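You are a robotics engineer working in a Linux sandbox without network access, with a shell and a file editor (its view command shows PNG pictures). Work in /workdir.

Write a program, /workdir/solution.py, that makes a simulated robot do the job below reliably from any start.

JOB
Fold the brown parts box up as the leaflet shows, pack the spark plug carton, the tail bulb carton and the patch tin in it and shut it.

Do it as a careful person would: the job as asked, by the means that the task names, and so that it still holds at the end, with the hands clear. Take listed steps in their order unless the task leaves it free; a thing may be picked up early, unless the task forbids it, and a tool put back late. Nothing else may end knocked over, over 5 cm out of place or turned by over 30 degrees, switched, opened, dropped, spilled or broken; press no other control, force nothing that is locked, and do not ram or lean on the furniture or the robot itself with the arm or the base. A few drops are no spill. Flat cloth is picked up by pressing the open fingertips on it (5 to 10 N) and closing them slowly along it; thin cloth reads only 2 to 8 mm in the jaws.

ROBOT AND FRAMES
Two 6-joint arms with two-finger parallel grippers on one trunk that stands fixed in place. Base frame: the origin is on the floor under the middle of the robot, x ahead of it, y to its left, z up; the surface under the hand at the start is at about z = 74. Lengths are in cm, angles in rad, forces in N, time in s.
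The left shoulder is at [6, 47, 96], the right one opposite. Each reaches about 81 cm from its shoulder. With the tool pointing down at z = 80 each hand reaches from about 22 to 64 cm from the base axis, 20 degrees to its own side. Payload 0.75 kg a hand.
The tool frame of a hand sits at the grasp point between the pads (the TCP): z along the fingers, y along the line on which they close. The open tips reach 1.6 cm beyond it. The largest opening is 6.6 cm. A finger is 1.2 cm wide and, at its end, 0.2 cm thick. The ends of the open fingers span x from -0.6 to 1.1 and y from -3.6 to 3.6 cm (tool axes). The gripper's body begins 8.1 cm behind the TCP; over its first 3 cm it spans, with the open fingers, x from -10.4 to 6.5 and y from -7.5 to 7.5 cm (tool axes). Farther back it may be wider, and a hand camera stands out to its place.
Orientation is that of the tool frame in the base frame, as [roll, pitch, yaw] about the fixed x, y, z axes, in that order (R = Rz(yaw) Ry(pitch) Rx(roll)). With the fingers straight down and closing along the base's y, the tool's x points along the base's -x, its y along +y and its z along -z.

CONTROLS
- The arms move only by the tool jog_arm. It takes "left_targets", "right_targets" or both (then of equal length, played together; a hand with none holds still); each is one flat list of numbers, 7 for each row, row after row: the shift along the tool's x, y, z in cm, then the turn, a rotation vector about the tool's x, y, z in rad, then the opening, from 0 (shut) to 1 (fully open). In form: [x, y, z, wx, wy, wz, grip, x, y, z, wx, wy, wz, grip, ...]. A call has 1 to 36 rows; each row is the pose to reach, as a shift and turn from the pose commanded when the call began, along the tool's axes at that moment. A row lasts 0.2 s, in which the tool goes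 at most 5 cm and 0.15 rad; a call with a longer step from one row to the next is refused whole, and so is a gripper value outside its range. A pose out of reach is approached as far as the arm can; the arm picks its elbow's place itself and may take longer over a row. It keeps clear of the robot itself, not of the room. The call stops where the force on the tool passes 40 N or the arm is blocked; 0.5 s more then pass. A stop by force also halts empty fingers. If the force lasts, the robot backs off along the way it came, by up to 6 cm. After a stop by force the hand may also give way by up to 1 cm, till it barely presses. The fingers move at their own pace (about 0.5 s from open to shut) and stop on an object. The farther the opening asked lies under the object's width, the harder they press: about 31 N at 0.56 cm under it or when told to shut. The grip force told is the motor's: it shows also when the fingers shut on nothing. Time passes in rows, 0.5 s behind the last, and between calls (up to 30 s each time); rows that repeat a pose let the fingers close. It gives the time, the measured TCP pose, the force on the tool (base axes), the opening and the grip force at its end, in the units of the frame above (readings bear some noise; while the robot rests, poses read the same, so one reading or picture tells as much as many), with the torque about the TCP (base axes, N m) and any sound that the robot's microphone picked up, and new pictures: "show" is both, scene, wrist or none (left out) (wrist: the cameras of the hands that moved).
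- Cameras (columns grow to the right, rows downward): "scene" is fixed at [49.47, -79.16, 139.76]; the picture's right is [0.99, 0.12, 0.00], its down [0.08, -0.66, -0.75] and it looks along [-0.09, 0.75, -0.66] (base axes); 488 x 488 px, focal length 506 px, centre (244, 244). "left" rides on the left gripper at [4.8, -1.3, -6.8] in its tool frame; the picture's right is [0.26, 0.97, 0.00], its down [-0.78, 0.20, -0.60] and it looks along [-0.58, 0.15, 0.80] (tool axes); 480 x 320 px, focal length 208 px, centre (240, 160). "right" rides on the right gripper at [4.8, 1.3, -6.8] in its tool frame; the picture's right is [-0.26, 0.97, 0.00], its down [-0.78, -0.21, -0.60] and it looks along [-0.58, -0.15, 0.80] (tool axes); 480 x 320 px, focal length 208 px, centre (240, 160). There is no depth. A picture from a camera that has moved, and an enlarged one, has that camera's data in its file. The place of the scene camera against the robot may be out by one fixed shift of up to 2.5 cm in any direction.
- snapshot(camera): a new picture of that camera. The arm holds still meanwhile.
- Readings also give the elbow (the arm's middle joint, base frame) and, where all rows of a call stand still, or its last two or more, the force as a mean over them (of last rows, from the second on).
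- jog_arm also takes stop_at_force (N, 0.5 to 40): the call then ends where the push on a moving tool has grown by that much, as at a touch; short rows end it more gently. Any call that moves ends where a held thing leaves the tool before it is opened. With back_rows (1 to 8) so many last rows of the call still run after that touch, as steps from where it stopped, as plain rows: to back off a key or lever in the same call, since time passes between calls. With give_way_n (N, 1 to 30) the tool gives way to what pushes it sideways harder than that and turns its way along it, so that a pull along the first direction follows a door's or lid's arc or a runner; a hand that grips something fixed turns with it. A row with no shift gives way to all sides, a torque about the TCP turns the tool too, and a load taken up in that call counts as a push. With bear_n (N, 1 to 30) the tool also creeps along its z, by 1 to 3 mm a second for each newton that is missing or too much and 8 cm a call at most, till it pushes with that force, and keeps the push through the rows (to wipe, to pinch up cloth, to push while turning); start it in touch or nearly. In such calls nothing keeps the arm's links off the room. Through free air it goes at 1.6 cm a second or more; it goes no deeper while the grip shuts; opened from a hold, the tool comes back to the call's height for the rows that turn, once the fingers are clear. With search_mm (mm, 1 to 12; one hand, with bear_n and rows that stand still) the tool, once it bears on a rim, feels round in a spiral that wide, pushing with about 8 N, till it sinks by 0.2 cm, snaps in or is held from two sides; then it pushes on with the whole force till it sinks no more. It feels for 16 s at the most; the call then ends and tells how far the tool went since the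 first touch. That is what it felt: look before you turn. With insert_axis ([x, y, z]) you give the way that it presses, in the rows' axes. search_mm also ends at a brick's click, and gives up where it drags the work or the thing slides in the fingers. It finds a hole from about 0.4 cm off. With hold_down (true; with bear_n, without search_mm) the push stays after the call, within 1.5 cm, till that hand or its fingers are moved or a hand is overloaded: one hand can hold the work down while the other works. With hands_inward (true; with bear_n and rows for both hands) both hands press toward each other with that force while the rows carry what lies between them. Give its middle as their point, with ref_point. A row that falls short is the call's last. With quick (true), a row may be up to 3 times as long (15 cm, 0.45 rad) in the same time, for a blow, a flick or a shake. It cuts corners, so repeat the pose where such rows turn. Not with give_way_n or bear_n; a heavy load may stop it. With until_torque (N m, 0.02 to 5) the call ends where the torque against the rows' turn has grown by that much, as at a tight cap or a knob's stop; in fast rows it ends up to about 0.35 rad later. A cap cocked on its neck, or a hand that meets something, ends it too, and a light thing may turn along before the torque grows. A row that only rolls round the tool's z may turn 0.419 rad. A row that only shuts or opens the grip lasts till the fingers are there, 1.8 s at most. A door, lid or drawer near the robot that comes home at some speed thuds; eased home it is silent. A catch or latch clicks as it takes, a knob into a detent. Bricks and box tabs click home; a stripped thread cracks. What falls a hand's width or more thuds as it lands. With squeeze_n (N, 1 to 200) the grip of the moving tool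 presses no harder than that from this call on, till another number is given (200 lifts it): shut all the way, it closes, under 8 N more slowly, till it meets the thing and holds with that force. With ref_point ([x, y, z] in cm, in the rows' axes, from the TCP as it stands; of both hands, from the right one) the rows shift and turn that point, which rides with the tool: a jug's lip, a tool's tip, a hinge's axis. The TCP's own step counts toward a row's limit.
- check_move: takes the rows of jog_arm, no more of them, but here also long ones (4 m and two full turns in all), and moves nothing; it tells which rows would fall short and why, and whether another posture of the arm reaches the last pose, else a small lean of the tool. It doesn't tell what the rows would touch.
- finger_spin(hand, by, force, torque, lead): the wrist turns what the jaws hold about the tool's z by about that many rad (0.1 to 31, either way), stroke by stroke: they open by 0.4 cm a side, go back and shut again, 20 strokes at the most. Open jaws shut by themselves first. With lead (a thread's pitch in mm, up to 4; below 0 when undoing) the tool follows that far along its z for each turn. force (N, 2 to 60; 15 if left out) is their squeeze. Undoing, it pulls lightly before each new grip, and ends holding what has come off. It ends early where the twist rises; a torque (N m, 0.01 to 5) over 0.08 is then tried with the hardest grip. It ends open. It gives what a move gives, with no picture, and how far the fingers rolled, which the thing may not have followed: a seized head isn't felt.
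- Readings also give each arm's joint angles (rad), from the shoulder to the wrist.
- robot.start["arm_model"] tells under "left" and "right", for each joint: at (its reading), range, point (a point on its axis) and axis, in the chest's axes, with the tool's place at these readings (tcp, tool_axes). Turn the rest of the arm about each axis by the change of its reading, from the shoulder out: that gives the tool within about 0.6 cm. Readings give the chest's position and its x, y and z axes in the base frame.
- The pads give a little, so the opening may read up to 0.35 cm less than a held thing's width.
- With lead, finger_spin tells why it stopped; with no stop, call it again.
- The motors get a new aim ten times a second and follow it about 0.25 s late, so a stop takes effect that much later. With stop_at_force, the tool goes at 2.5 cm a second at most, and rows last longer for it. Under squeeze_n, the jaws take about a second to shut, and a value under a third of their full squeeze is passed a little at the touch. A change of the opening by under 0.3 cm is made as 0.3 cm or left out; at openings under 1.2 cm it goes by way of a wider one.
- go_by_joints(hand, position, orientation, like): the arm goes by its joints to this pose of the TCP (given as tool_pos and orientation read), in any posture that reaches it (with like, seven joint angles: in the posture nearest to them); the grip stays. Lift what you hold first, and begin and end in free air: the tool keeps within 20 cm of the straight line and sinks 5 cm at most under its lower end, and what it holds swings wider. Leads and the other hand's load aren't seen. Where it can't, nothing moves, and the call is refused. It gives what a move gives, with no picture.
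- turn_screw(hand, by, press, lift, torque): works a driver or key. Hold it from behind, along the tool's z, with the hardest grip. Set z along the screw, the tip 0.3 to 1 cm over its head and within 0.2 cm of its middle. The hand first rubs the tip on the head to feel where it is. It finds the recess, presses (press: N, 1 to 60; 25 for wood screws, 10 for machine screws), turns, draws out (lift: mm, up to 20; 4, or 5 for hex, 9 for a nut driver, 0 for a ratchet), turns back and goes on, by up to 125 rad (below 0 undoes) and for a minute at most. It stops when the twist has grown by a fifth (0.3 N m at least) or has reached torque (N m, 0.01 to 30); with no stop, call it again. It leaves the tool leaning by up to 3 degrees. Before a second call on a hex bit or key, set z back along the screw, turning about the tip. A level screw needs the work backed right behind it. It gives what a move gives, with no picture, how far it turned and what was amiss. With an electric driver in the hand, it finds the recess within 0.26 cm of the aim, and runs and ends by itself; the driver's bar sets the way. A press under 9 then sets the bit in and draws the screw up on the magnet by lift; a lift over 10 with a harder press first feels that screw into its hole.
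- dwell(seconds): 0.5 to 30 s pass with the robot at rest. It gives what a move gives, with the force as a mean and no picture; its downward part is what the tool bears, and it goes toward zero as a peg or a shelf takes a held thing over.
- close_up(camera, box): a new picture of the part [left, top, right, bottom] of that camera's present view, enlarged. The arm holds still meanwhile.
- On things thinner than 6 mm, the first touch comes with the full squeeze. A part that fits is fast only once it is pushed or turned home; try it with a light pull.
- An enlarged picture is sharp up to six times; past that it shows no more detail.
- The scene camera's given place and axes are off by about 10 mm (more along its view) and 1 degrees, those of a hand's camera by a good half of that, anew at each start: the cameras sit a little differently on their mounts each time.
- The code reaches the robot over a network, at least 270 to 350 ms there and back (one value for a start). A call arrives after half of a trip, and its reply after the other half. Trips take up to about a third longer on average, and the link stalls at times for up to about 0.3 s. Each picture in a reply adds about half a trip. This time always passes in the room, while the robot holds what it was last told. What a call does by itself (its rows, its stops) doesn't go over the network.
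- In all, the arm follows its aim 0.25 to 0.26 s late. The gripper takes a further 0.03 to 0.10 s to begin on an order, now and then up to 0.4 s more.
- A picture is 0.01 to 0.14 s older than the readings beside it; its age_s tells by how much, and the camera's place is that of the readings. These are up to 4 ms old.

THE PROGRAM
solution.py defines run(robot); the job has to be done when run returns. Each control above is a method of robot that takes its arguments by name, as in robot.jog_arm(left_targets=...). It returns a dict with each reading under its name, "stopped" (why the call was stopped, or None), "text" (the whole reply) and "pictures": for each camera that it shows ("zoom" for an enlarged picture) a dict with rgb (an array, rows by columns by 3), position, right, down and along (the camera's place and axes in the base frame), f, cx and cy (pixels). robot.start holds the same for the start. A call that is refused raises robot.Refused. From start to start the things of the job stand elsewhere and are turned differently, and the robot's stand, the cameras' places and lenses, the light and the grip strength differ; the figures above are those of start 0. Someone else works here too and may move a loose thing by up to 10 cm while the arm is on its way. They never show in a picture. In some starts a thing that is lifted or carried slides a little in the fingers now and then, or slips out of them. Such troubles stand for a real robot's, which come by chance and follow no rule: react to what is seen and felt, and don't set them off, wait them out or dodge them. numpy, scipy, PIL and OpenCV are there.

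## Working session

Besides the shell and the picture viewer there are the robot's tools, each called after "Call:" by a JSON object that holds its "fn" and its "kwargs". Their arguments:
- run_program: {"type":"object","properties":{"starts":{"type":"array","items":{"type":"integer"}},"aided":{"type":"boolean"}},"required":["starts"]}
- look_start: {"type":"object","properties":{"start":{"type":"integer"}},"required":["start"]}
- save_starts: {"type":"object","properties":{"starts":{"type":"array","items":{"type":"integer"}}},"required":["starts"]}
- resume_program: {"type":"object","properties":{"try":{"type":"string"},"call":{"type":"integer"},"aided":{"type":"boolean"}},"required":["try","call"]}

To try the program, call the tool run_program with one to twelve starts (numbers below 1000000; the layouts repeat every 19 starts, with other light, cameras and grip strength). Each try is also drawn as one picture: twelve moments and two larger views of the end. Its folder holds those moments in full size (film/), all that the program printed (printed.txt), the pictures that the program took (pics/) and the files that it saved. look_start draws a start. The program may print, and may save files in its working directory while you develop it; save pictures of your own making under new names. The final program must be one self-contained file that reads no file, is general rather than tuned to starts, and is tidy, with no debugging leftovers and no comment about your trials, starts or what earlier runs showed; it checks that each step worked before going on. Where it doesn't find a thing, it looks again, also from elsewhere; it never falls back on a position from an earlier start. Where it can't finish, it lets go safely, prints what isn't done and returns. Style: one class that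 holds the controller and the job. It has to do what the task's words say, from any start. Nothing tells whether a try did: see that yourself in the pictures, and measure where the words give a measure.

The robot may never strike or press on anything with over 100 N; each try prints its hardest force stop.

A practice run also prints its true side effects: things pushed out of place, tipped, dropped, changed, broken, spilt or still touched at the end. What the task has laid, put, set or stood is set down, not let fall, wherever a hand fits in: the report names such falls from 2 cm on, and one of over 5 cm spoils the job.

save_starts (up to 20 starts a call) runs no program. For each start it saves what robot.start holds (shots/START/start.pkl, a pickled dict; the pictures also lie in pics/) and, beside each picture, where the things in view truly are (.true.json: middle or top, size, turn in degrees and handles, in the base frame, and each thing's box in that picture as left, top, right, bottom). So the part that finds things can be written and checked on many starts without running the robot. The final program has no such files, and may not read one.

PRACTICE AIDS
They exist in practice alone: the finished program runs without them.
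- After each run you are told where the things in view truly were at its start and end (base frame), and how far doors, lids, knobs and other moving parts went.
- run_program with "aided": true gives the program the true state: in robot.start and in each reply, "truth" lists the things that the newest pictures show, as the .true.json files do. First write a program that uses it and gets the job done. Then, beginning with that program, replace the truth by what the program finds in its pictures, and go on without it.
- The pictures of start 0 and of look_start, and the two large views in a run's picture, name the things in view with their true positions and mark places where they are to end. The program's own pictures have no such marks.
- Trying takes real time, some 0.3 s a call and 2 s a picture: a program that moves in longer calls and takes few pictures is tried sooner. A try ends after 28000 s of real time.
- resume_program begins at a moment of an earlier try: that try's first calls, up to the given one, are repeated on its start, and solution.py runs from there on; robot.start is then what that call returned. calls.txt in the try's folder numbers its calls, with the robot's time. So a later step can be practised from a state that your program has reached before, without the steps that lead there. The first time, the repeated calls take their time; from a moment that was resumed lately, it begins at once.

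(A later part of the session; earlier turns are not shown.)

```bash
cd /workdir; cat src/g_hand.py src/h_job.py
```

```text
    # ------------------------------------------------------------------------------- holding and moving

    def hold(self, arm, x, y, rot, press=10, toe=TIP):
        """Presses the shut fingers on the board that lies flat at (X, Y)."""
        self.travel(arm, self.way(arm, (x, y, 8), rot, 0, toe=toe))
        self.move(arm, self.way(arm, (x, y, 1.3), rot, toe=toe))
        self.settle(arm)
        self.move(arm, *(self.way(arm, (x, y, BOARD), rot, force=(0, 0, -push), toe=toe) for push in (0, press)),
                  step=.5, rest=2)

    def lift_off(self, arm, height=8):
        self.move(arm, Way(force=np.zeros(3)), Way(arm.aim.pos + height * UP))

    def let_go(self, arm, width=2.5, back=5):
        self.move(arm, Way(width=width, force=np.zeros(3)), rest=2)
        self.move(arm, Way(arm.aim.pos - back * arm.aim.rot[:, 2]))

    def carried(self, way, pose):
        """Where a way comes to if it rides with the box to a pose."""
        turn = about_z(rad(pose[2] - self.pose[2]))
        return Way(vec(*pose[:2], 0) + turn @ (way.pos - vec(*self.pose[:2], 0)), turn @ way.rot)

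    def slide(self, arm, pose):
        """Draws the box over the table by the wall that the hand holds."""
        self.move(arm, self.carried(arm.aim, pose), step=1, turn=.05)
        self.settle(arm)
        self.pose = pose

    def drag(self, goal, press=6):
        """Draws the flat blank to a pose under two pressing fingertips."""
        for _ in range(5):
            change = vec(*(goal - self.pose)[:2], wrapped(goal[2] - self.pose[2]))
            if norm(change[:2]) < 1.2 and abs(change[2]) < 3.5:
                return
            plans = []
            for arm, y in zip(self.arms, (-6, 22)):
                x = min(range(-6, 7, 2), key=lambda x: abs(self.from_box(x, y, 0)[0] - 38))
                start = Way(self.from_box(x, y, BOARD), np.eye(3))
                path = [self.carried(start, self.pose + change * part).pos for part in np.linspace(0, 1, 9)]
                rot = self.leaning(arm, path, 0)
                self.hold(arm, x, y, rot, press, HEEL)
                plans.append([Way(end - rot @ HEEL, force=press * (TABLE_FRICTION * (end - start) / norm(end - start) - UP))
                              for start, end in zip(path, path[1:])] + [Way(force=-press * UP)])
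            self.move_both(plans, step=5, rest=3)
            self.move_both([[Way(force=np.zeros(3)), Way(arm.aim.pos + 10 * UP, width=OPEN)] for arm in self.arms])
            self.pose = self.pose + change
            self.look(self.front_arm)
        raise Miss("the flat box could not be drawn into place")

    # ------------------------------------------------------------------------------ working on one crease

    def crease_plane(self, arm, hinge, outward, heading, rolls=(0,), tilts=(8,)):
        """The upright plane across a crease in which a hand works. The hand leans towards the heading
        (in the box frame) by the tilt that goes with its roll."""
        return Record(arm=arm, hinge=vec(*hinge, 0), outward=vec(*polar(1, outward), 0), heading=heading,
                      sense=np.sign(wrapped(outward - heading)), rolls=rolls, tilts=tilts)

    def in_plane(self, plane, toe, out, up, roll, span, press=0, width=None):
        """The way that puts a toe (INNER, OUTER or their MIDDLE) out from the crease and up from the table.
        The roll raises the outer finger; the toes lie a span apart, which is also asked of the jaws unless a width is."""
        tilt = np.interp(roll, plane.rolls, plane.tilts)
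        return self.way(plane.arm, plane.hinge + plane.outward * out + UP * up,
                        tool_rot(self.pose[2] + plane.heading, tilt, roll * plane.sense), span if width is None else width,
                        (0, 0, -press), vec(.85 if tilt > 0 else -.15, toe * plane.sense * span / 2, TIP[2]))

    def work(self, plane, toe, *rows, **options):
        self.move(plane.arm, *(self.in_plane(plane, toe, *row) for row in rows), **options)

    def toe_at(self, plane, toe):
        """Where a toe is: out from the crease and up from the table."""
        arm, now = plane.arm, self.measured(plane.arm)
        offset = self.to_box(now.pos + now.rot @ vec(arm.toe[0], toe * plane.sense * self.opening(arm) / 2, TIP[2]))
        return vec((offset - plane.hinge) @ plane.outward, offset[2] - plane.hinge[2])

    def outer_share(self, plane):
        """The part of the push on the table that the outer toe bears."""
        arm = plane.arm
        torque = vec(*self.reply[arm.name + "_ft_torque"]) * self.mirror * self.mirror[1]
        torque = 100 * torque @ self.box_rot() @ np.cross(plane.outward, UP)
        return .5 + torque / max(self.reply[arm.name + "_force"][2], 5) / max(self.opening(arm), 3)

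    def peel(self, plane, length, top=32, squeeze=12, hold=0, press=20):
        """Lifts the edge of a flat panel off the table: the inner toe presses beside the crease,
        the outer one bears on the panel's edge, and the hand rolls."""
        arm, span = plane.arm, min(OPEN, length + 1.7)
        middle, roll = length + .4 - span / 2, -deg(BOARD / span)
        self.work(plane, MIDDLE, (middle, 1.2 + length * np.sin(rad(min(self.folds[plane.name], 15))), roll, span))
        self.settle(arm)
        self.work(plane, MIDDLE, (middle, .15, roll, span), (middle, .15, roll, span, press), step=.5, rest=2)
        for _ in range(5):
            share = self.outer_share(plane)
            if .15 < share < .6:
                break
            roll += -.8 if share <= .15 else .5
            self.work(plane, MIDDLE, (middle, .15, roll, span, press), rest=2)
        plane.hinge[2] += self.toe_at(plane, OUTER)[1] + .08
        self.work(plane, MIDDLE, (middle + .1, .15, roll, span - .7, press), rest=3, squeeze_n=15)
        out, span = self.toe_at(plane, INNER)[0], self.opening(arm)
        width, radius = span - 1.1, span + out

        def across(angle):
            return np.sqrt(max(1, radius ** 2 - (out * np.sin(rad(angle))) ** 2)) - out * np.cos(rad(angle))

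        self.work(plane, INNER, *((out + .1, BOARD, angle, across(angle), press * (1 - angle / 240), width)
                                  for angle in np.linspace(0, top, 6)), turn=.06, squeeze_n=squeeze)
        if hold and self.opening(arm) > across(top) - .35:
            self.call("dwell", seconds=hold)
        span = self.opening(arm)
        self.work(plane, INNER, (out, BOARD, top - 8, span, 3, width), (out, .4, top - 12, min(OPEN, span + .5)),
                  (out, .5, top - 14, min(OPEN, span + 1)), (out, .5, top - 14, OPEN), (out, .5, 0, OPEN))

    def wedge(self, plane, length):
        """Slides the outer finger under a lifted edge and closes on the panel while raising it."""
        def arc(angle, roll, span):
            edge = vec(0, .15) + polar(length, angle) + polar(.15, angle - 90)
            return (*(edge + polar(1.4, roll - 96.5)), roll, span, 0, 0)

        self.work(plane, OUTER, (length + .9, 3, -10, OPEN))
        self.settle(plane.arm)
        self.work(plane, OUTER, (length + .7, .1, -10, OPEN), (length + .4, .1, -10, OPEN, 2), (length + .1, .1, -10, 5.6, 2),
                  (length, .1, -10, 4.8, 2), step=1, rest=2, squeeze_n=12)
        self.work(plane, OUTER, (length - .1, .1, -10, 3.7, 0, 0), rest=3)
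        self.work(plane, OUTER, arc(30, -8, 2.4), step=.4)
        self.work(plane, OUTER, arc(50, -4, 1.3), arc(80, 0, .3), step=.4, rest=2, squeeze_n=20)

    def pinching(self, arm):
        return .12 < self.opening(arm) < .6

    def survey_crease(self, plane, length):
        """Hovers over a panel and finds the angle at which it stands."""
        for _ in range(3):
            self.travel(plane.arm, self.in_plane(plane, MIDDLE, length - 3, 8, 0, OPEN), 8)
            if self.look(plane.arm, plane.name) < 2:
                break
        return self.folds[plane.name]

    def catch(self, plane, length):
        """Gets a panel between the fingers and stands it upright."""
        arm = plane.arm
        for _ in range(7):
            angle = self.survey_crease(plane, length)
            if angle < 13:
                self.peel(plane, length)
                continue
            if angle < 62:
                self.wedge(plane, length)
            else:
                roll, (out, up) = np.clip(angle - 90, -10, 10), polar(length - 1.5, angle)
                self.work(plane, MIDDLE, (out, up + 3, roll, 4))
                self.settle(arm)
                self.work(plane, MIDDLE, (out, up + .15, roll, 4), step=1)
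                self.work(plane, MIDDLE, (out, up + .15, roll, 0), rest=3, squeeze_n=20)
            if self.pinching(arm):
                return
            self.let_go(arm, OPEN)
        raise Miss(f"the {plane.name} could not be lifted")

    def overfold(self, plane, length, beyond, seconds):
        """Bends the held panel inwards beyond upright, so that it springs back less, and stands it upright again."""
        def at(roll):
            return (*(vec(0, .15) + polar(length - 1.5, 90 + roll)), roll, 0)

        self.work(plane, MIDDLE, *map(at, np.linspace(0, beyond, 7)), turn=.07, rest=2)
        if seconds:
            self.call("dwell", seconds=seconds)
        self.work(plane, MIDDLE, *map(at, np.linspace(beyond, 0, 5)[1:]), turn=.1)

    # ------------------------------------------------------------------------------------------- the job

    def fold_side(self, name, plane, then):
        """Creases a side wall until it stands by itself, and draws the box by it to the next pose."""
        plane.name = name
        for attempt in range(3):
            self.catch(plane, WALL)
            self.overfold(plane, WALL, 60 + attempt, 12)
            if self.pinching(plane.arm):
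                self.slide(plane.arm, then)
            self.let_go(plane.arm)
            self.folds[name] = 85
            self.look(plane.arm, name)
            if self.folds[name] > 75 and norm(self.pose[:2] - then[:2]) < 2:
                return
        raise Miss(f"the {name} does not stand")

    def fold_sides(self):
        arm = self.front_arm
        self.drag(vec(44.5, 6, 180))
        self.park(self.lid_arm)
        self.fold_side("near side", self.crease_plane(arm, (SIDE, -3), 0, 90, (0, 40), (10, 30)), vec(41, 13, 180))
        self.fold_side("far side", self.crease_plane(arm, (-SIDE, -3), 180, 90, (-10, 0, 40), (28, 22, 3)), vec(37, 0, 180))

    def fold_ear(self, arm, hand, end):
        """Turns an ear in about its upright crease, beyond square."""
        across, along = (1 if hand == "near" else -1), (1 if end == "back" else -1)
        name, lean = f"{hand} {end} ear", 3 / np.tan(rad(self.folds[f"{hand} side"]))

        def outward(angle):
            return vec(-across * np.sin(rad(angle)), along * np.cos(rad(angle)), 0)

        sense = np.sign(self.box_rot() @ outward(80) @ (self.from_box(9 * across, 7 * along, 0) - arm.shoulder))

        def way(angle, width=0, up=3.2, aside=0):
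            rot = tool_rot(self.pose[2] + bearing(sense * outward(angle)))
            return self.way(arm, vec(across * (SIDE + .1 + aside), along * 7.3, up) + 3.6 * outward(angle), rot, width)

        self.travel(arm, way(0, 3.5, 8, lean), 8)
        self.settle(arm)
        self.move(arm, way(0, 3.5, 3, lean))
        self.move(arm, way(0, 0, 3, lean), rest=2, squeeze_n=12)
        self.move(arm, *(way(angle) for angle in np.linspace(15, 152, 10)), turn=.14, rest=2)
        self.call("dwell", seconds=4)
        held = self.pinching(arm)
        self.move(arm, *(way(angle) for angle in np.linspace(137, 95, 4)), turn=.14)
        self.move(arm, way(95, 3), way(95, 3), way(95, 3, 9))
        self.folds[name] = 90
        if not held:
            raise Miss(f"the {name} slipped")

    def fold_ears(self):
        for arm, end, held in ((self.front_arm, "front", 20), (self.lid_arm, "back", -15)):
            holder = self.other(arm)
            self.hold(holder, 0, held, self.leaning(holder, [self.from_box(0, held, 0)]), toe=HEEL)
            for hand in ("near", "far"):
                self.look(arm)
                self.fold_ear(arm, hand, end)
            self.lift_off(holder)
        self.park(self.lid_arm)
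        self.look(self.front_arm)
```

```bash
cd /workdir; cat src/b_sight.py src/d_vision.py
```

```text
# ----------------------------------------------------------------------------------------------- pictures

# hue: OpenCV range; vivid: least saturation and chroma; slot: X in the box
Thing = namedtuple("Thing", "size hue vivid slot")
THINGS = {
    "patch tin": Thing(vec(7.5, 4.6, 2.0), (50, 88), (25, 12), 4.3),
    "tail bulb carton": Thing(vec(5.8, 2.8, 2.6), (98, 125), (45, 22), -5.0),
    "spark plug carton": Thing(vec(8.5, 2.4, 2.4), (17, 34), (155, 22), -.8),
}
GRIP_HEIGHT = 1.0                                            # of the fingertips over a thing's underside


def estimate(residuals, spread, start=None, weight=1.0, rounds=3):
    """Robust Gauss-Newton fit of values expected within spread of zero. Returns them and their information."""
    values = np.zeros(len(spread)) if start is None else start
    for _ in range(rounds):
        misses = residuals(values)
        slopes = np.array([residuals(values + step) - misses for step in np.diag(spread * 1e-4)]) * 1e4
        weighted = slopes * weight / (1 + misses ** 2)
        information = weighted @ slopes.T + np.eye(len(spread))
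        values = values - spread * np.linalg.solve(information, weighted @ misses + values / spread)
    return values, information / np.outer(spread, spread)


def shifted(camera, error):
    return camera[0] + error[:3], rotation(error[3:]) @ camera[1]


def project(view, camera, points):
    """The pixels and depths of points."""
    seen = (points - camera[0]) @ camera[1]
    return seen[..., :2] / np.maximum(seen[..., 2:], .5) * view.focus + view.centre, seen[..., 2]


def sight_lines(view, camera, pixels):
    """The direction through each pixel, per unit of depth."""
    return np.c_[(pixels - view.centre) / view.focus, np.ones(len(pixels))] @ camera[1].T


def look_up(image, pixels, outside=0):
    """The values of a one-channel image at a table of pixels."""
    return cv2.remap(image, pixels.astype("f4"), None, cv2.INTER_LINEAR, borderValue=outside)


def placed(frames, panels, points, moved=True):
    return np.einsum("nij,nj->ni", frames[0][panels], points) + frames[1][panels] * moved


def hits_board(frames, origin, lines):
    """Which of the lines from the origin meet a panel."""
    hit = np.zeros(len(lines), bool)
    for panel, rot, shift in zip(PANELS.values(), *frames):
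        start, ways = (origin - shift) @ rot, lines @ rot
        edges = np.roll(panel.outline, -1, 0) - panel.outline
        normals = edges[:, ::-1] * (1, -1) / norm(edges, axis=1)[:, None]
        normals = np.r_[np.c_[normals, np.zeros(len(edges))], [UP, -UP]]
        limits = np.r_[(normals[:-2, :2] * panel.outline).sum(1), BOARD, 0]
        rates = ways @ normals.T + 1e-12
        reach = (limits - normals @ start) / rates
        hit |= np.where(rates < 0, reach, 0).max(1) < np.where(rates > 0, reach, np.inf).min(1)
    return hit


def silhouette(view, camera, frames):
    """The rim samples that bound the box in a picture, with their pixels, normals and pixels per cm."""
    points = placed(frames, RIM.panel, RIM.point)
    pixels, depths = project(view, camera, points)
    index = np.flatnonzero((depths > 4) & (pixels > 2).all(1) & (pixels < vec(*view.tint.shape[::-1]) - 3).all(1))
    points, pixels, scale = points[index], pixels[index], view.focus / depths[index]
    along = project(view, camera, points + .02 * placed(frames, RIM.panel[index], RIM.along[index], False))[0] - pixels
    outward = RIM.outward[index] + np.outer(RIM.point[index, 2] / BOARD * 2 - 1, UP)
    outward = project(view, camera, points + .02 * placed(frames, RIM.panel[index], outward, False))[0] - pixels
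    normals = along[:, ::-1] * (1, -1) / (norm(along, axis=1)[:, None] + 1e-9)
    normals *= np.sign((normals * outward).sum(1))[:, None]
    free = norm(along, axis=1) > .005 * scale
    for gap in (.02, .45):
        free &= ~hits_board(frames, camera[0], sight_lines(view, camera, pixels + normals * gap * scale[:, None]))
    return Record(index=index[free], pixels=pixels[free], normals=normals[free], scale=scale[free],
                  points=points[free])


def find_edges(view, camera, frames, reach):
    """The edges of brown board in a picture, within reach (cm) of where the silhouette is expected."""
    rim = silhouette(view, camera, frames)
    if not len(rim.index):
        return Record(index=rim.index, pixels=rim.pixels, normals=rim.normals, scale=rim.scale, visible=0)
    radius = np.clip(reach * rim.scale, 2.5, 30)[:, None]
    steps = np.arange(-np.ceil(radius.max()) - 3, radius.max() + 3.1, .5)
    line = rim.pixels[:, None] + rim.normals[:, None] * steps[:, None]
    tint, brown, hidden = look_up(view.tint, line), look_up(view.brown, line), look_up(view.hidden, line, 1)
    steps = steps[6:-6]
    fall = np.maximum(tint[:, 4:-8] - tint[:, 8:-4], 0) * (brown[:, :-12] > .5) * (brown[:, 12:] < .5)
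    best = (fall * np.exp(-.5 * (steps / radius) ** 2) * (abs(steps) <= radius)).argmax(1)
    weights = (fall * (abs(steps - steps[best, None]) <= 1)) ** 2
    offsets = weights @ steps / (weights.sum(1) + 1e-9)
    rows = np.arange(len(best))
    found = (fall[rows, best] > .15 * view.contrast) & (np.maximum(hidden[rows, best], hidden[rows, best + 12]) < .1)
    return Record(index=rim.index[found], pixels=(rim.pixels + rim.normals * offsets[:, None])[found],
                  normals=rim.normals[found], scale=rim.scale[found],
                  visible=(hidden[:, len(steps) // 2:len(steps) // 2 + 13].max(1) < .1).sum())


def align(views, pose, folds, spreads, reaches):
    """Fits the box's pose, some of its folds and the cameras' errors to the edges in the views.
    spreads: those of the pose, of the folds by name, and of each view's camera."""
    pose_spread, fold_spreads, camera_spreads = spreads
    first = 3 + len(fold_spreads)
    spread = np.concatenate([pose_spread, list(fold_spreads.values()), *camera_spreads])

    def state(values):
        changed = {name: folds[name] + change for name, change in zip(fold_spreads, values[3:])}
        cameras = [shifted(view.camera, error) for view, error in zip(views, values[first:].reshape(-1, 6))]
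        return pose + values[:3], {**folds, **changed}, cameras

    def misses(values):
        *box, cameras = state(values)
        frames = panel_frames(*box)
        return np.concatenate([
            ((project(view, camera, placed(frames, RIM.panel[found.index], RIM.point[found.index]))[0] - found.pixels)
             * found.normals).sum(1) / (.4 + found.scale * max(.04, reach / 5))
            for view, camera, found in zip(views, cameras, edges)])

    values = np.zeros(len(spread))
    for reach in reaches:
        *box, cameras = state(values)
        edges = [find_edges(view, camera, panel_frames(*box), reach) for view, camera in zip(views, cameras)]
        values, information = estimate(misses, spread, values, weight=.2)
    matched = (abs(misses(values)) < 2).sum()
    pose, folds, cameras = state(values)
    doubt = np.sqrt(np.diag(np.linalg.inv(information)))
    return Record(pose=pose, folds=folds, cameras=cameras, matched=matched, information=information,
                  share=matched / max(1, sum(found.visible for found in edges)),
                  doubt=doubt[:3], fold_doubt=dict(zip(fold_spreads, doubt[3:])))


def agreement(view, pose, folds, shifts):
    """For each shift of the box, how many points on both sides of its silhouette agree with the picture."""
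    rim = silhouette(view, view.camera, panel_frames(pose, folds))
    some = slice(None, None, len(rim.index) // 150 + 1)
    across = np.c_[rim.normals[some], np.zeros(len(rim.index[some]))] @ view.camera[1].T
    score = np.zeros(len(shifts))
    for side in (-1, 1) if len(across) else ():
        pixels, depths = project(view, view.camera, rim.points[some] + .6 * side * across + shifts[:, None])
        score -= side * (look_up(view.evidence, pixels) * (depths > 2)).sum(1) * some.step
    return score


def search(views, pose, folds, span, turn):
    """The pose within span (cm) and turn (degrees) at which the box's silhouette fits the views best."""
    for spacing in (1.5, .5):
        grid, turns = (step * np.arange(-(most // step), most // step + 1)
                       for most, step in ((span, spacing), (turn, 3 * spacing)))
        shifts = np.array([(x, y, 0) for x in grid for y in grid])
        scores = np.array([sum(agreement(view, pose + angle * UP, folds, shifts) for view in views) for angle in turns])
        angle, shift = np.unravel_index(scores.argmax(), scores.shape)
        pose, span, turn = pose + shifts[shift] + turns[angle] * UP, 1.5, 4.5
    return pose


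def fit_thing(view, thing, floor):
    """Fits the thing's shape to each patch of its colour in a view. Returns pairs of misfit (cm) and pose."""
    hue, saturation, _ = cv2.split(cv2.cvtColor(view.balanced, cv2.COLOR_RGB2HSV))
    mask = ((thing.hue[0] <= hue) & (hue <= thing.hue[1]) & (saturation > thing.vivid[0])
            & (np.ptp(view.balanced, 2) > thing.vivid[1]))
    count, labels = cv2.connectedComponents(cv2.dilate(mask.astype("u1"), np.ones((7, 7), "u1")))
    corners = np.array([(x, y, z) for x in (-.5, .5) for y in (-.5, .5) for z in (0, 1)]) * thing.size
    ways = np.array([polar(1, angle) for angle in range(0, 360, 10)])
    found = []
    for label in range(1, count):
        patch = np.argwhere((labels == label) & mask)[:, ::-1].astype(float)
        line = sight_lines(view, view.camera, patch.mean(0)[None])[0]
        depth = (TABLE + floor + thing.size[2] / 2 - view.camera[0][2]) / min(line[2], -1e-3)
        middle, scale = view.camera[0] + line * depth, view.focus / depth
        if len(patch) < .5 * thing.size[1] * thing.size[2] * scale ** 2 or not (20 < middle[0] < 80 and abs(middle[1]) < 65):
            continue
        farthest = patch[(patch @ ways.T).argmax(0)]
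        covered = look_up(view.hidden, (farthest + 3 * ways)[None], 1)[0] > .5

        def misses(values):
            points = corners @ about_z(rad(heading + values[2])).T + vec(*(middle[:2] + values[:2]), TABLE + floor)
            gaps = (project(view, view.camera, points)[0] @ ways.T).max(0) - (farthest * ways).sum(1) + values[3]
            return np.where(covered & (gaps > 0), 0, gaps) / (1 + .1 * scale)

        fits = []
        for heading in (0, 45, 90, 135):
            values = estimate(misses, vec(3, 3, 30, .4), rounds=8)[0]
            fits.append((abs(misses(values)).mean() * (1 / scale + .1) + .3 * covered.mean() + .2 / scale,
                         vec(*(middle[:2] + values[:2]), heading + values[2])))
        found.append(min(fits, key=lambda fit: fit[0]))
    return found


class Miss(Exception):
    """A step did not come off."""


# turn from the blank's bearing, distance beyond it, height, spin, tilt, roll
SWEEP = ((0, -12, 22, 0, 15, 0), (8, -4, 15, 55, 10, 0), (4, -4, 13, 60, 5, 30), (0, 0, 12, 10, 35, 0),
         (-6, 0, 15, -50, 15, 0), (-4, 0, 13, -55, 5, -30), (0, -8, 11, 5, 5, 0), (0, -4, 20, 0, 10, 0))


    # -------------------------------------------------------------------------------------------- vision

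    def body(self, arm):
        """Spheres that cover an arm."""
        now, half = self.measured(arm), self.opening(arm) / 2
        tool = [((0, 0, -20), (0, 0, -11), 4), ((0, -7, -9.5), (0, 7, -9.5), 2.2), ((-8, 0, -11), (3, 0, -11), 2.5),
                ((-8, 0, -11), (-9, 0, -12), 4), ((5, 0, -8), (4, 0, -10), 1.8),
                ((.3, half, 1), (0, half + 1.5, -8), 1.2),
                ((.3, -half, 1), (0, -half - 1.5, -8), 1.2)]
        bars = [(arm.shoulder - 12 * UP, arm.shoulder, 7), (arm.shoulder, now.crook, 4), (now.crook, now.elbow, 4.5),
                (now.elbow, now.wrist, 4), *((now.pos + now.rot @ a, now.pos + now.rot @ b, r) for a, b, r in tool)]
        return np.array([(*point, radius) for start, end, radius in bars
                         for point in np.linspace(start, end, int(1.5 * norm(end - start) / radius) + 2)])

    def camera_of(self, view, errors=None):
        """Where a view was taken from, given the arm's joint offsets and eye error, or the scene camera's error."""
        if view.arm is None:
            return shifted(view.given, self.scene_error if errors is None else errors)
        errors = np.r_[view.arm.offsets, view.arm.eye] if errors is None else errors
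        read, true = links(view.arm.shoulder, view.joints), links(view.arm.shoulder, view.joints + errors[:6])
        place, axes = shifted(((view.given[0] - read.pos) @ read.rot, read.rot.T @ view.given[1]), errors[6:])
        return true.pos + true.rot @ place, true.rot @ axes

    def view_of(self, picture, arm=None):
        """A picture with its camera and with what it shows of brown board."""
        axes = Rotation.from_matrix(np.stack([picture["right"], picture["down"], picture["along"]], 1)).as_matrix()
        view = Record(arm=arm, joints=arm and self.joints(arm), focus=picture["f"],
                      centre=vec(picture["cx"], picture["cy"]) - .5,
                      given=(self.mirror * picture["position"], self.mirror[:, None] * axes))
        view.camera = self.camera_of(view)
        rgb = cv2.GaussianBlur(picture["rgb"].astype("f4"), (0, 0), .7)
        hidden = np.zeros(rgb.shape[:2], "u1")
        spheres = np.concatenate([self.body(other) for other in self.arms])
        for (pixel, depth), radius in zip(zip(*project(view, view.camera, spheres[:, :3])), spheres[:, 3]):
            if depth > 2 * radius + 1:
                cv2.circle(hidden, tuple(int(value) for value in pixel), int(radius * view.focus / depth), 1, -1)
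        warmth = (rgb[..., 0] - rgb[..., 2]) / (rgb[..., 0] + rgb[..., 2] + 20)
        plain = (abs(warmth) < .1) & (rgb.mean(2) > 45) & (rgb.mean(2) < 160) & (hidden == 0)
        grey = np.median(rgb[plain], 0) if plain.sum() > 500 else vec(90, 90, 90)
        rgb *= (grey.mean() / grey).astype("f4")
        view.balanced = np.clip(rgb, 0, 255).astype("u1")
        view.tint = rgb[..., 0] - rgb[..., 2]
        warmth = view.tint / (rgb[..., 0] + rgb[..., 2] + 20)
        brown = (warmth > .11) & (rgb[..., 0] > rgb[..., 1]) & (warmth < .5) & (view.tint > 22)
        dark = cv2.morphologyEx(((rgb.max(2) < .55 * grey.mean()) & ~brown).astype("u1"), cv2.MORPH_OPEN,
                                np.ones((7, 7), "u1"))
        hidden |= cv2.dilate(dark, np.ones((5, 5), "u1"))
        view.brown, view.hidden = brown.astype("f4"), hidden.astype("f4")
        view.contrast = np.median(view.tint[brown]) if brown.any() else 50
        view.evidence = cv2.GaussianBlur(np.where(brown, 1, view.hidden - 1).astype("f4"), (0, 0), 2)
        return view

    def hand_view(self, arm):
        return self.view_of(self.call("snapshot", camera=arm.name)["pictures"][arm.name], arm)

    def scene_view(self, around=None, radius=30):
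        """A new picture of the scene camera, enlarged around a point if one is given."""
        if around is None:
            self.scene_picture = self.call("snapshot", camera="scene")["pictures"]["scene"]
            return self.view_of(self.scene_picture)
        whole = self.view_of(self.scene_picture)
        pixel, depth = project(whole, whole.camera, around)
        size = vec(*whole.tint.shape[::-1])
        half = int(min(radius * whole.focus / depth, size.min() / 2))
        middle = np.clip(pixel, half, size - half).astype(int)
        box = [int(value) for value in (*(middle - half), *(middle + half))]
        return self.view_of(self.call("close_up", camera="scene", box=box)["pictures"]["zoom"])
```

```bash
cd /workdir; cat src/e_setup.py src/f_look.py dev/h.py dev/x2.py tools/mk.sh
```

```text
    # --------------------------------------------------------------------------------------- calibration

    def find_blank(self):
        """Finds the flat blank in the scene picture and assigns the arms to its ends."""
        for attempt in range(3):
            self.move_both([self.swing(arm, self.rest_way(arm, 6 * attempt), 9) for arm in self.arms], step=4, turn=.14)
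            self.pose = search([self.scene_view()], vec(43, 5, 180), self.folds, 24, 180)
            seen = self.sighting(self.scene_view(self.from_box(0, 6, 0)))
            if seen.good:
                break
        else:
            raise Miss("the flat box was not found")
        if abs(wrapped(self.pose[2])) < 90:
            self.pose = vec(self.pose[0], -self.pose[1], 180 - self.pose[2])
            self.take_arms(mirrored=True)
        self.pose[2] %= 360

    def sweep_ways(self, arm):
        """Varied poses from which the hand's camera sees the flat blank."""
        middle = self.from_box(0, 4 - 9 * arm.side, 0) - arm.shoulder
        for turn, distance, height, spin, tilt, roll in SWEEP:
            heading = bearing(middle) + turn * arm.side
            rot = tool_rot(heading + spin * arm.side, tilt, roll * arm.side)
            for reach in min(norm(middle[:2]), 56) + distance - np.arange(0, 20, 2):
                pos = vec(*(arm.shoulder[:2] + polar(reach, heading)), TABLE + height)
                q = posture(arm.shoulder, pos, rot)
                if q is not None and q[2] > .9 and q[4] > .35 and pos[0] < 52:
                    yield Way(pos, rot, OPEN)
                    break

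    def sighting(self, view):
        """Where a view's camera stands against the flat blank, and the weights of that finding."""
        pose = search([view], self.pose, self.folds, 7.5, 9)
        fit = align([view], pose, self.folds, (np.full(3, 1e-3), {}, [vec(3, 3, 3, .15, .15, .15)]),
                    (2, 1.2, .7, .4, .2, .2))
        doubt = np.linalg.inv(fit.information)[3:, 3:] + np.diag(vec(.06, .06, .06, .002, .002, .002) ** 2)
        return Record(view=view, pose=pose, camera=fit.cameras[0], good=fit.share > .75 and fit.matched > 30,
                      weights=np.linalg.cholesky(np.linalg.inv(doubt)).T)

    def fingertip_misses(self, views):
        """A function of an arm's errors: by how many pixels its open fingertips miss their outline in its views."""
        view, arm = views[0], views[0].arm
        brightest = np.max([other.balanced.max(2) for other in views], 0)
        dark = np.argwhere(brightest < .5 * np.median(brightest))[:, ::-1]

        def finger(side, errors):
            now = links(arm.shoulder, view.joints + errors[:6])
            points = np.array([(-.15, 3.3, TIP[2]), (.85, 3.3, TIP[2]), (.35, 4, -1)]) * (1, side, 1)
            return project(view, self.camera_of(view, errors), now.pos + points @ now.rot.T)[0]

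        tips = []
        for side in (-1, 1):
            *corners, root = finger(side, np.zeros(12))
            tip = np.mean(corners, 0)
            ways = np.array([polar(1, bearing(tip - root) + angle) for angle in (-40, -20, 0, 20, 40)])
            near = dark[norm(dark - tip, axis=1) < 45]
            if len(near) > 100:
                tips.append((side, ways, (near @ ways.T).max(0) + .7))
        return lambda errors: [(finger(side, errors)[:2] @ ways.T).max(0) - outline for side, ways, outline in tips]

    def fit_errors(self, sightings):
        """Fits the blank's pose and the errors of the joints and the cameras to the sightings."""
        hand = np.r_[np.full(6, .045), .4, .4, .5, .008, .008, .008]
        spread = np.r_[5, 5, 8, 1.5, 1.5, 1.5, .015, .015, .015, hand, hand]
        share = {None: slice(3, 9), self.front_arm.name: slice(9, 21), self.lid_arm.name: slice(21, 33)}
        fingers = {arm.name: self.fingertip_misses([seen.view for seen in sightings if seen.view.arm is arm])
                   for arm in self.arms}

        def misses(values):
            pose = self.pose + values[:3]
            result = [miss / 3 for name, tips in fingers.items() for miss in tips(values[share[name]])]
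            for seen in sightings:
                place, axes = self.camera_of(seen.view, values[share[seen.view.arm and seen.view.arm.name]])
                turn = about_z(rad(seen.pose[2] - pose[2]))
                place = turn @ (place - vec(*pose[:2], 0)) + vec(*seen.pose[:2], 0)
                spin = turn_between(np.eye(3), turn @ axes @ seen.camera[1].T)
                result.append(seen.weights @ np.r_[place - seen.camera[0], spin] / 2)
            return np.concatenate(result)

        values = estimate(misses, spread, weight=4, rounds=12)[0]
        self.pose, self.scene_error = self.pose + values[:3], values[share[None]]
        for arm in self.arms:
            arm.offsets, arm.eye = values[share[arm.name]].reshape(2, 6)
            self.aim_at_rest(arm)

    def calibrate(self):
        """Looks at the flat blank from many poses, to learn where the hands and the cameras truly are."""
        sightings = [self.sighting(self.scene_view(self.from_box(0, 6, 0)))]
        for arm in self.arms:
            for attempt in range(2):
                for way in self.sweep_ways(arm):
                    self.travel(arm, way._replace(pos=way.pos + 4 * attempt * UP))
                    sightings.append(self.sighting(self.hand_view(arm)))
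                if sum(seen.good for seen in sightings if seen.view.arm is arm) > 3:
                    break
            else:
                raise Miss("a hand's camera does not make out the flat box")
            self.park(arm)
        self.fit_errors([seen for seen in sightings if seen.good])

    # ------------------------------------------------------------------------------------ finding the box

    def fit_box(self, views, pose, sought):
        """Fits the box to views, starting from a pose; the sought folds may stand at any angle."""
        folds = dict(self.folds)
        for name in sought:
            folds[name] = max(range(0, 141, 7), key=lambda angle: sum(
                agreement(view, pose, {**folds, name: angle}, np.zeros((1, 3)))[0] for view in views))
        loose = {name: 6.0 for name in PANELS if name in sought or folds[name] > 3}
        cameras = [vec(.04, .04, .04, .002, .002, .002) if view.arm else vec(.2, .2, .2, .001, .001, .001) for view in views]
        return align(views, pose, folds, (vec(2, 2, 5), loose, cameras), (1.4, .8, .4, .25))

    def look(self, arm=None, *sought):
        """Finds the box anew, with the scene camera and with a hand's camera."""
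        views = [self.scene_view(self.from_box(0, 5, 3))] + [self.hand_view(arm) for arm in [arm] if arm]
        fit = self.fit_box(views, self.pose, ())
        if fit.share < .7:
            views += [self.scene_view(), *(self.hand_view(other) for other in self.arms if other is not arm)]
            far = self.fit_box(views[:2], search(views, self.pose, self.folds, 12, 30), ())
            fit = max(fit, far, key=lambda one: one.matched)
        if sought:
            fit = self.fit_box(views[:2], fit.pose, sought)
        if fit.share < .4:
            raise Miss("the box is not seen")
        moved = norm(fit.pose[:2] - self.pose[:2])
        self.pose, self.folds = fit.pose, fit.folds
        return moved

    # --------------------------------------------------------------------------------- finding the things

    def spot(self, name, view, floor=0.0, worst=.36):
        """The pose of a thing in a view, or None."""
        misfit, place = min(fit_thing(view, THINGS[name], floor), key=lambda fit: fit[0], default=(worst, None))
        return place if misfit < worst else None

    def survey(self):
        """Views of the table, first as the arms stand and then from other places."""
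        yield self.scene_view()
        for x, y, heading in ((27, 46, 0), (30, 25, 0), (38, 35, -35), (30, 30, 40)):
            for arm in self.arms:
                self.travel(arm, Way(vec(x, y * arm.side, 98), tool_rot(heading * arm.side, 5), OPEN), 20)
                yield self.hand_view(arm)
            yield self.scene_view()

    def locate(self, *names):
        """Looks for things until each of them has been seen."""
        missing = [name for name in names if self.places.get(name) is None]
        if missing:
            for view in self.survey():
                self.places.update({name: self.spot(name, view, worst=.3) for name in missing})
                missing = [name for name in missing if self.places[name] is None]
                if not missing:
                    break
            else:
                raise Miss(f"the {missing[0]} was not found")
            for arm in self.arms:
                self.park(arm, 20)

    # --------------------------------------------------------------------------------- carrying the things

    def plan_carry(self, name, goals, most_roll):
        """The arm, the grasp and the set-down that take a thing to one of the goals (x, y, floor, heading)."""
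        place = self.places[name]
        arm = self.front_arm if place[1] > 0 else self.lid_arm
        rolls = sorted(range(-most_roll, most_roll + 1, 6), key=abs)
        for roll in rolls:
            for x, y, floor, heading in goals:
                for tilt in (10, 5, 15, 0, 20, 25, -5, 30, -10):
                    for start, end in ((a, b) for a in (place[2], place[2] + 180) for b in (heading, heading + 180)):
                        ends = [Way(vec(*where, TABLE + low + GRIP_HEIGHT) - rot @ TIP, rot) for where, low, rot in (
                            (place[:2], 0, tool_rot(start, tilt, roll)), ((x, y), floor, tool_rot(end, tilt, roll)))]
                        if all(at_ease(arm.shoulder, way.pos + up * UP, way.rot) for way in ends for up in (0, 7)):
                            return Record(arm=arm, grasp=ends[0], goal=ends[1])
        return None

    def carry(self, name, goals, height, most_roll=0):
        """Picks a thing up and sets it down at one of the goals. Tells whether it got there in the fingers."""
        breadth = THINGS[name].size[1]
        for _ in range(4):
            self.locate(name)
            expected, plan = self.places[name], self.plan_carry(name, goals, most_roll)
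            if plan is None:
                return False
            arm, opening = plan.arm, min(OPEN, breadth + 2.6)
            self.park(self.other(arm))
            self.travel(arm, Way(plan.grasp.pos + 7 * UP, plan.grasp.rot, OPEN))
            self.settle(arm)
            place = self.places[name] = self.spot(name, self.hand_view(arm))
            if place is not None and norm(place[:2] - expected[:2]) < 2 and abs(wrapped(place[2] - expected[2], 180)) < 20:
                plan = self.plan_carry(name, goals, most_roll)
                if plan is not None and norm(turn_between(arm.aim.rot, plan.grasp.rot)) < .5:
                    break
        else:
            return False
        self.move(arm, Way(plan.grasp.pos + 2.6 * UP, plan.grasp.rot, opening))
        self.settle(arm)
        self.move(arm, plan.grasp, step=1)
        self.move(arm, Way(width=0), rest=3, squeeze_n=7)
        held = abs(self.opening(arm) - breadth) < .6
        if held:
            self.move(arm, Way(plan.grasp.pos + height * UP), Way(plan.goal.pos + height * UP, plan.goal.rot), step=2)
            held = abs(self.opening(arm) - breadth) < .6
        self.places[name] = None
        if held:
            self.settle(arm)
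            self.move(arm, Way(plan.goal.pos + UP), Way(plan.goal.pos - .1 * UP), step=.8, rest=2)
            tip = plan.goal.pos + plan.goal.rot @ TIP
            self.places[name] = vec(*tip[:2], bearing(plan.goal.rot[:, 1]) + 90)
        self.move(arm, Way(width=breadth + .9), rest=3)
        self.move(arm, Way(vec(*arm.aim.pos[:2], TABLE + 10)), step=1.5)
        return held

    def put_aside(self, name):
        """Takes a thing to a free spot beside the place where the box is folded."""
        for _ in range(4):
            self.locate(name)
            side = np.sign(self.places[name][1])
            others = [place for other, place in self.places.items() if other != name and place is not None]
            spots = [vec(x, y * side) for y in (47, 50, 44) for x in (44, 50, 38, 54, 35)]
            goals = [(*spot, 0, 0) for spot in spots if all(norm(spot - place[:2]) > 9.5 for place in others)]
            if self.carry(name, goals, 3.3, most_roll=30):
                return
        raise Miss(f"the {name} could not be put aside")

    def clear_table(self):
        self.locate(*THINGS)
        for name in sorted(THINGS, key=lambda name: -abs(self.places[name][1])):
            self.locate(name)
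            if -40 < self.places[name][1] < 42:
                self.put_aside(name)



# ======================================================================== practice harness
import pickle, os, sys, time, traceback
np.set_printoptions(precision=2, suppress=True, linewidth=220)
import types; sys.modules['solmod']=types.ModuleType('solmod'); sys.modules['solmod'].Way=Way; Way.__module__='solmod'
TNAME={'front':'front wall','top':'wall top','inner':'inner wall','back':'back wall','lid':'lid','flap':'lid flap'}
class Dev(BoxJob):
    def __init__(s,robot):
        s.n=0; s.truth={}; s.log=[]; s.note(robot.start); super().__init__(robot)
    def note(s,r):
        s.seen={x['name'].replace('brown parts ','').replace('box ',''):x for x in r.get('truth') or []}; s.truth.update(s.seen)
    def call(s,control,**k):
        s.n+=1; r=super().call(control,**k); s.note(r)
        if r.get('stopped'): print(s.n,'STOPPED',r['stopped'][:70])
        for l in r['text'].split('\n'):
            if 'heard' in l or 'short' in l: print(s.n,'NOTE',l[:120])
        return r
    def true_pose(s):
        b=s.truth['box']; m=s.mirror[1]
        return vec(b['centre'][0],b['centre'][1]*m,(b['yaw'] if m>0 else 180-b['yaw'])%360)
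    def tname(s,n):
        if n in TNAME: return TNAME[n]
        if ' ' not in n or 'tab' in n: return None
        h,p=n.split(' ',1); return ('right ' if (h=='near')==(s.mirror[1]>0) else 'left ')+{'wing':'lid wing'}.get(p,p)
    def true_folds(s): return {n:s.truth.get(s.tname(n),{}).get('now',0.) for n in PANELS}
    def ang(s):
        sh=lambda n:''.join(w[0] for w in n.split()) if ' ' in n else n
        return ' '.join(f"{sh(n)}={a:.0f}" for n,a in s.true_folds().items() if abs(a)>1.5)
    def state(s): return {k:v for k,v in s.__dict__.items() if k not in('robot','log','lastfit')}
    def save(s,name):
        pickle.dump(s.state(),open(name+'.pkl','wb')); print('saved',name,'at call',s.n)
    def load(s,f): s.__dict__.update(pickle.load(open(f,'rb')))
    def diag(s):
        if 'box' not in s.seen: return s.ang()
        e=s.true_pose(); return f"{s.ang()} box({e[0]:.1f},{e[1]:.1f},{e[2]:.0f})t{s.truth['box']['tilt']}"
    def say(s,*a): print(f"{s.n:3d}",*a)
    def look(s,arm=None,*sought):
        if s.keep: s.kept=[]
        r=super().look(arm,*sought); t=s.true_folds(); e=s.pose-s.true_pose(); e[2]=wrapped(e[2])
        s.say('look',sought,'moved %.1f'%r,'pose',s.pose.round(1),'err',e.round(2),'share %.2f'%s.lastfit.share,' '.join(f"{''.join(w[0] for w in n.split()) if ' ' in n else n}={s.folds[n]:.0f}/{t[n]:.0f}" for n in PANELS if s.folds[n]>3 or t[n]>3)); return r
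    keep=False
    def fit_box(s,*a):
        s.lastfit=super().fit_box(*a); return s.lastfit
    def work(s,plane,toe,*rows,**k):
        super().work(plane,toe,*rows,**k)
        if s.verbose: a=plane.arm; s.say('   ',np.array(rows[-1][:4],float),'in',s.toe_at(plane,-1),'out',s.toe_at(plane,1),'w',s.opening(a),'sh %.1f'%s.outer_share(plane),'F',(vec(*s.reply[a.name+'_force'])*s.mirror@s.box_rot()).round().astype(int),s.diag())
    verbose=True
    def carry(s,name,*a,**k):
        r=super().carry(name,*a,**k); t=s.truth[name]; s.say('carry',name,r,s.places[name],'true',t['centre'],t['yaw'],t['tilt']); return r
    def spot(s,name,view,*a,**k):
        r=super().spot(name,view,*a,**k); t=s.truth.get(name); m=s.mirror[1]
        if t: s.say('  spot',name,view.arm and view.arm.name,r if r is None else (r.round(1),(r[:2]-vec(t['centre'][0],t['centre'][1]*m)).round(2),round(wrapped(r[2]-t['yaw']*m,180))))
        return r
    def zoom(s,*p,r=20): s.scene_view(s.from_box(*(p or (0,4,4))),r)
    def steps(s,names):
        for n in names.split():
            s.say('== ',n,'t=%.0f'%s.reply['clock'])
            try: getattr(s,n)()
            except (Miss,s.robot.Refused) as e:
                traceback.print_exc(file=sys.stdout,limit=-3); s.say('FAILED',n,e,s.diag()); s.zoom(r=30); return False
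            s.say('done',n,s.diag()); s.save(n)
        return True
def resumed(robot,run,name):
    d=Dev(robot); d.load(f'/workdir/runs/{run}/{name}.pkl'); return d
def run(robot):
    Dev(robot).steps('find_blank calibrate clear_table fold_sides fold_ears')
#!/bin/bash
# mk.sh [experiment]: build solution.py from src/, with the practice harness if an experiment is named
cd /workdir; cat src/*.py > solution.py
if [ -n "$1" ]; then cat dev/h.py dev/$1.py >> solution.py; fi
python3 -c "import ast;ast.parse(open('solution.py').read())"
```

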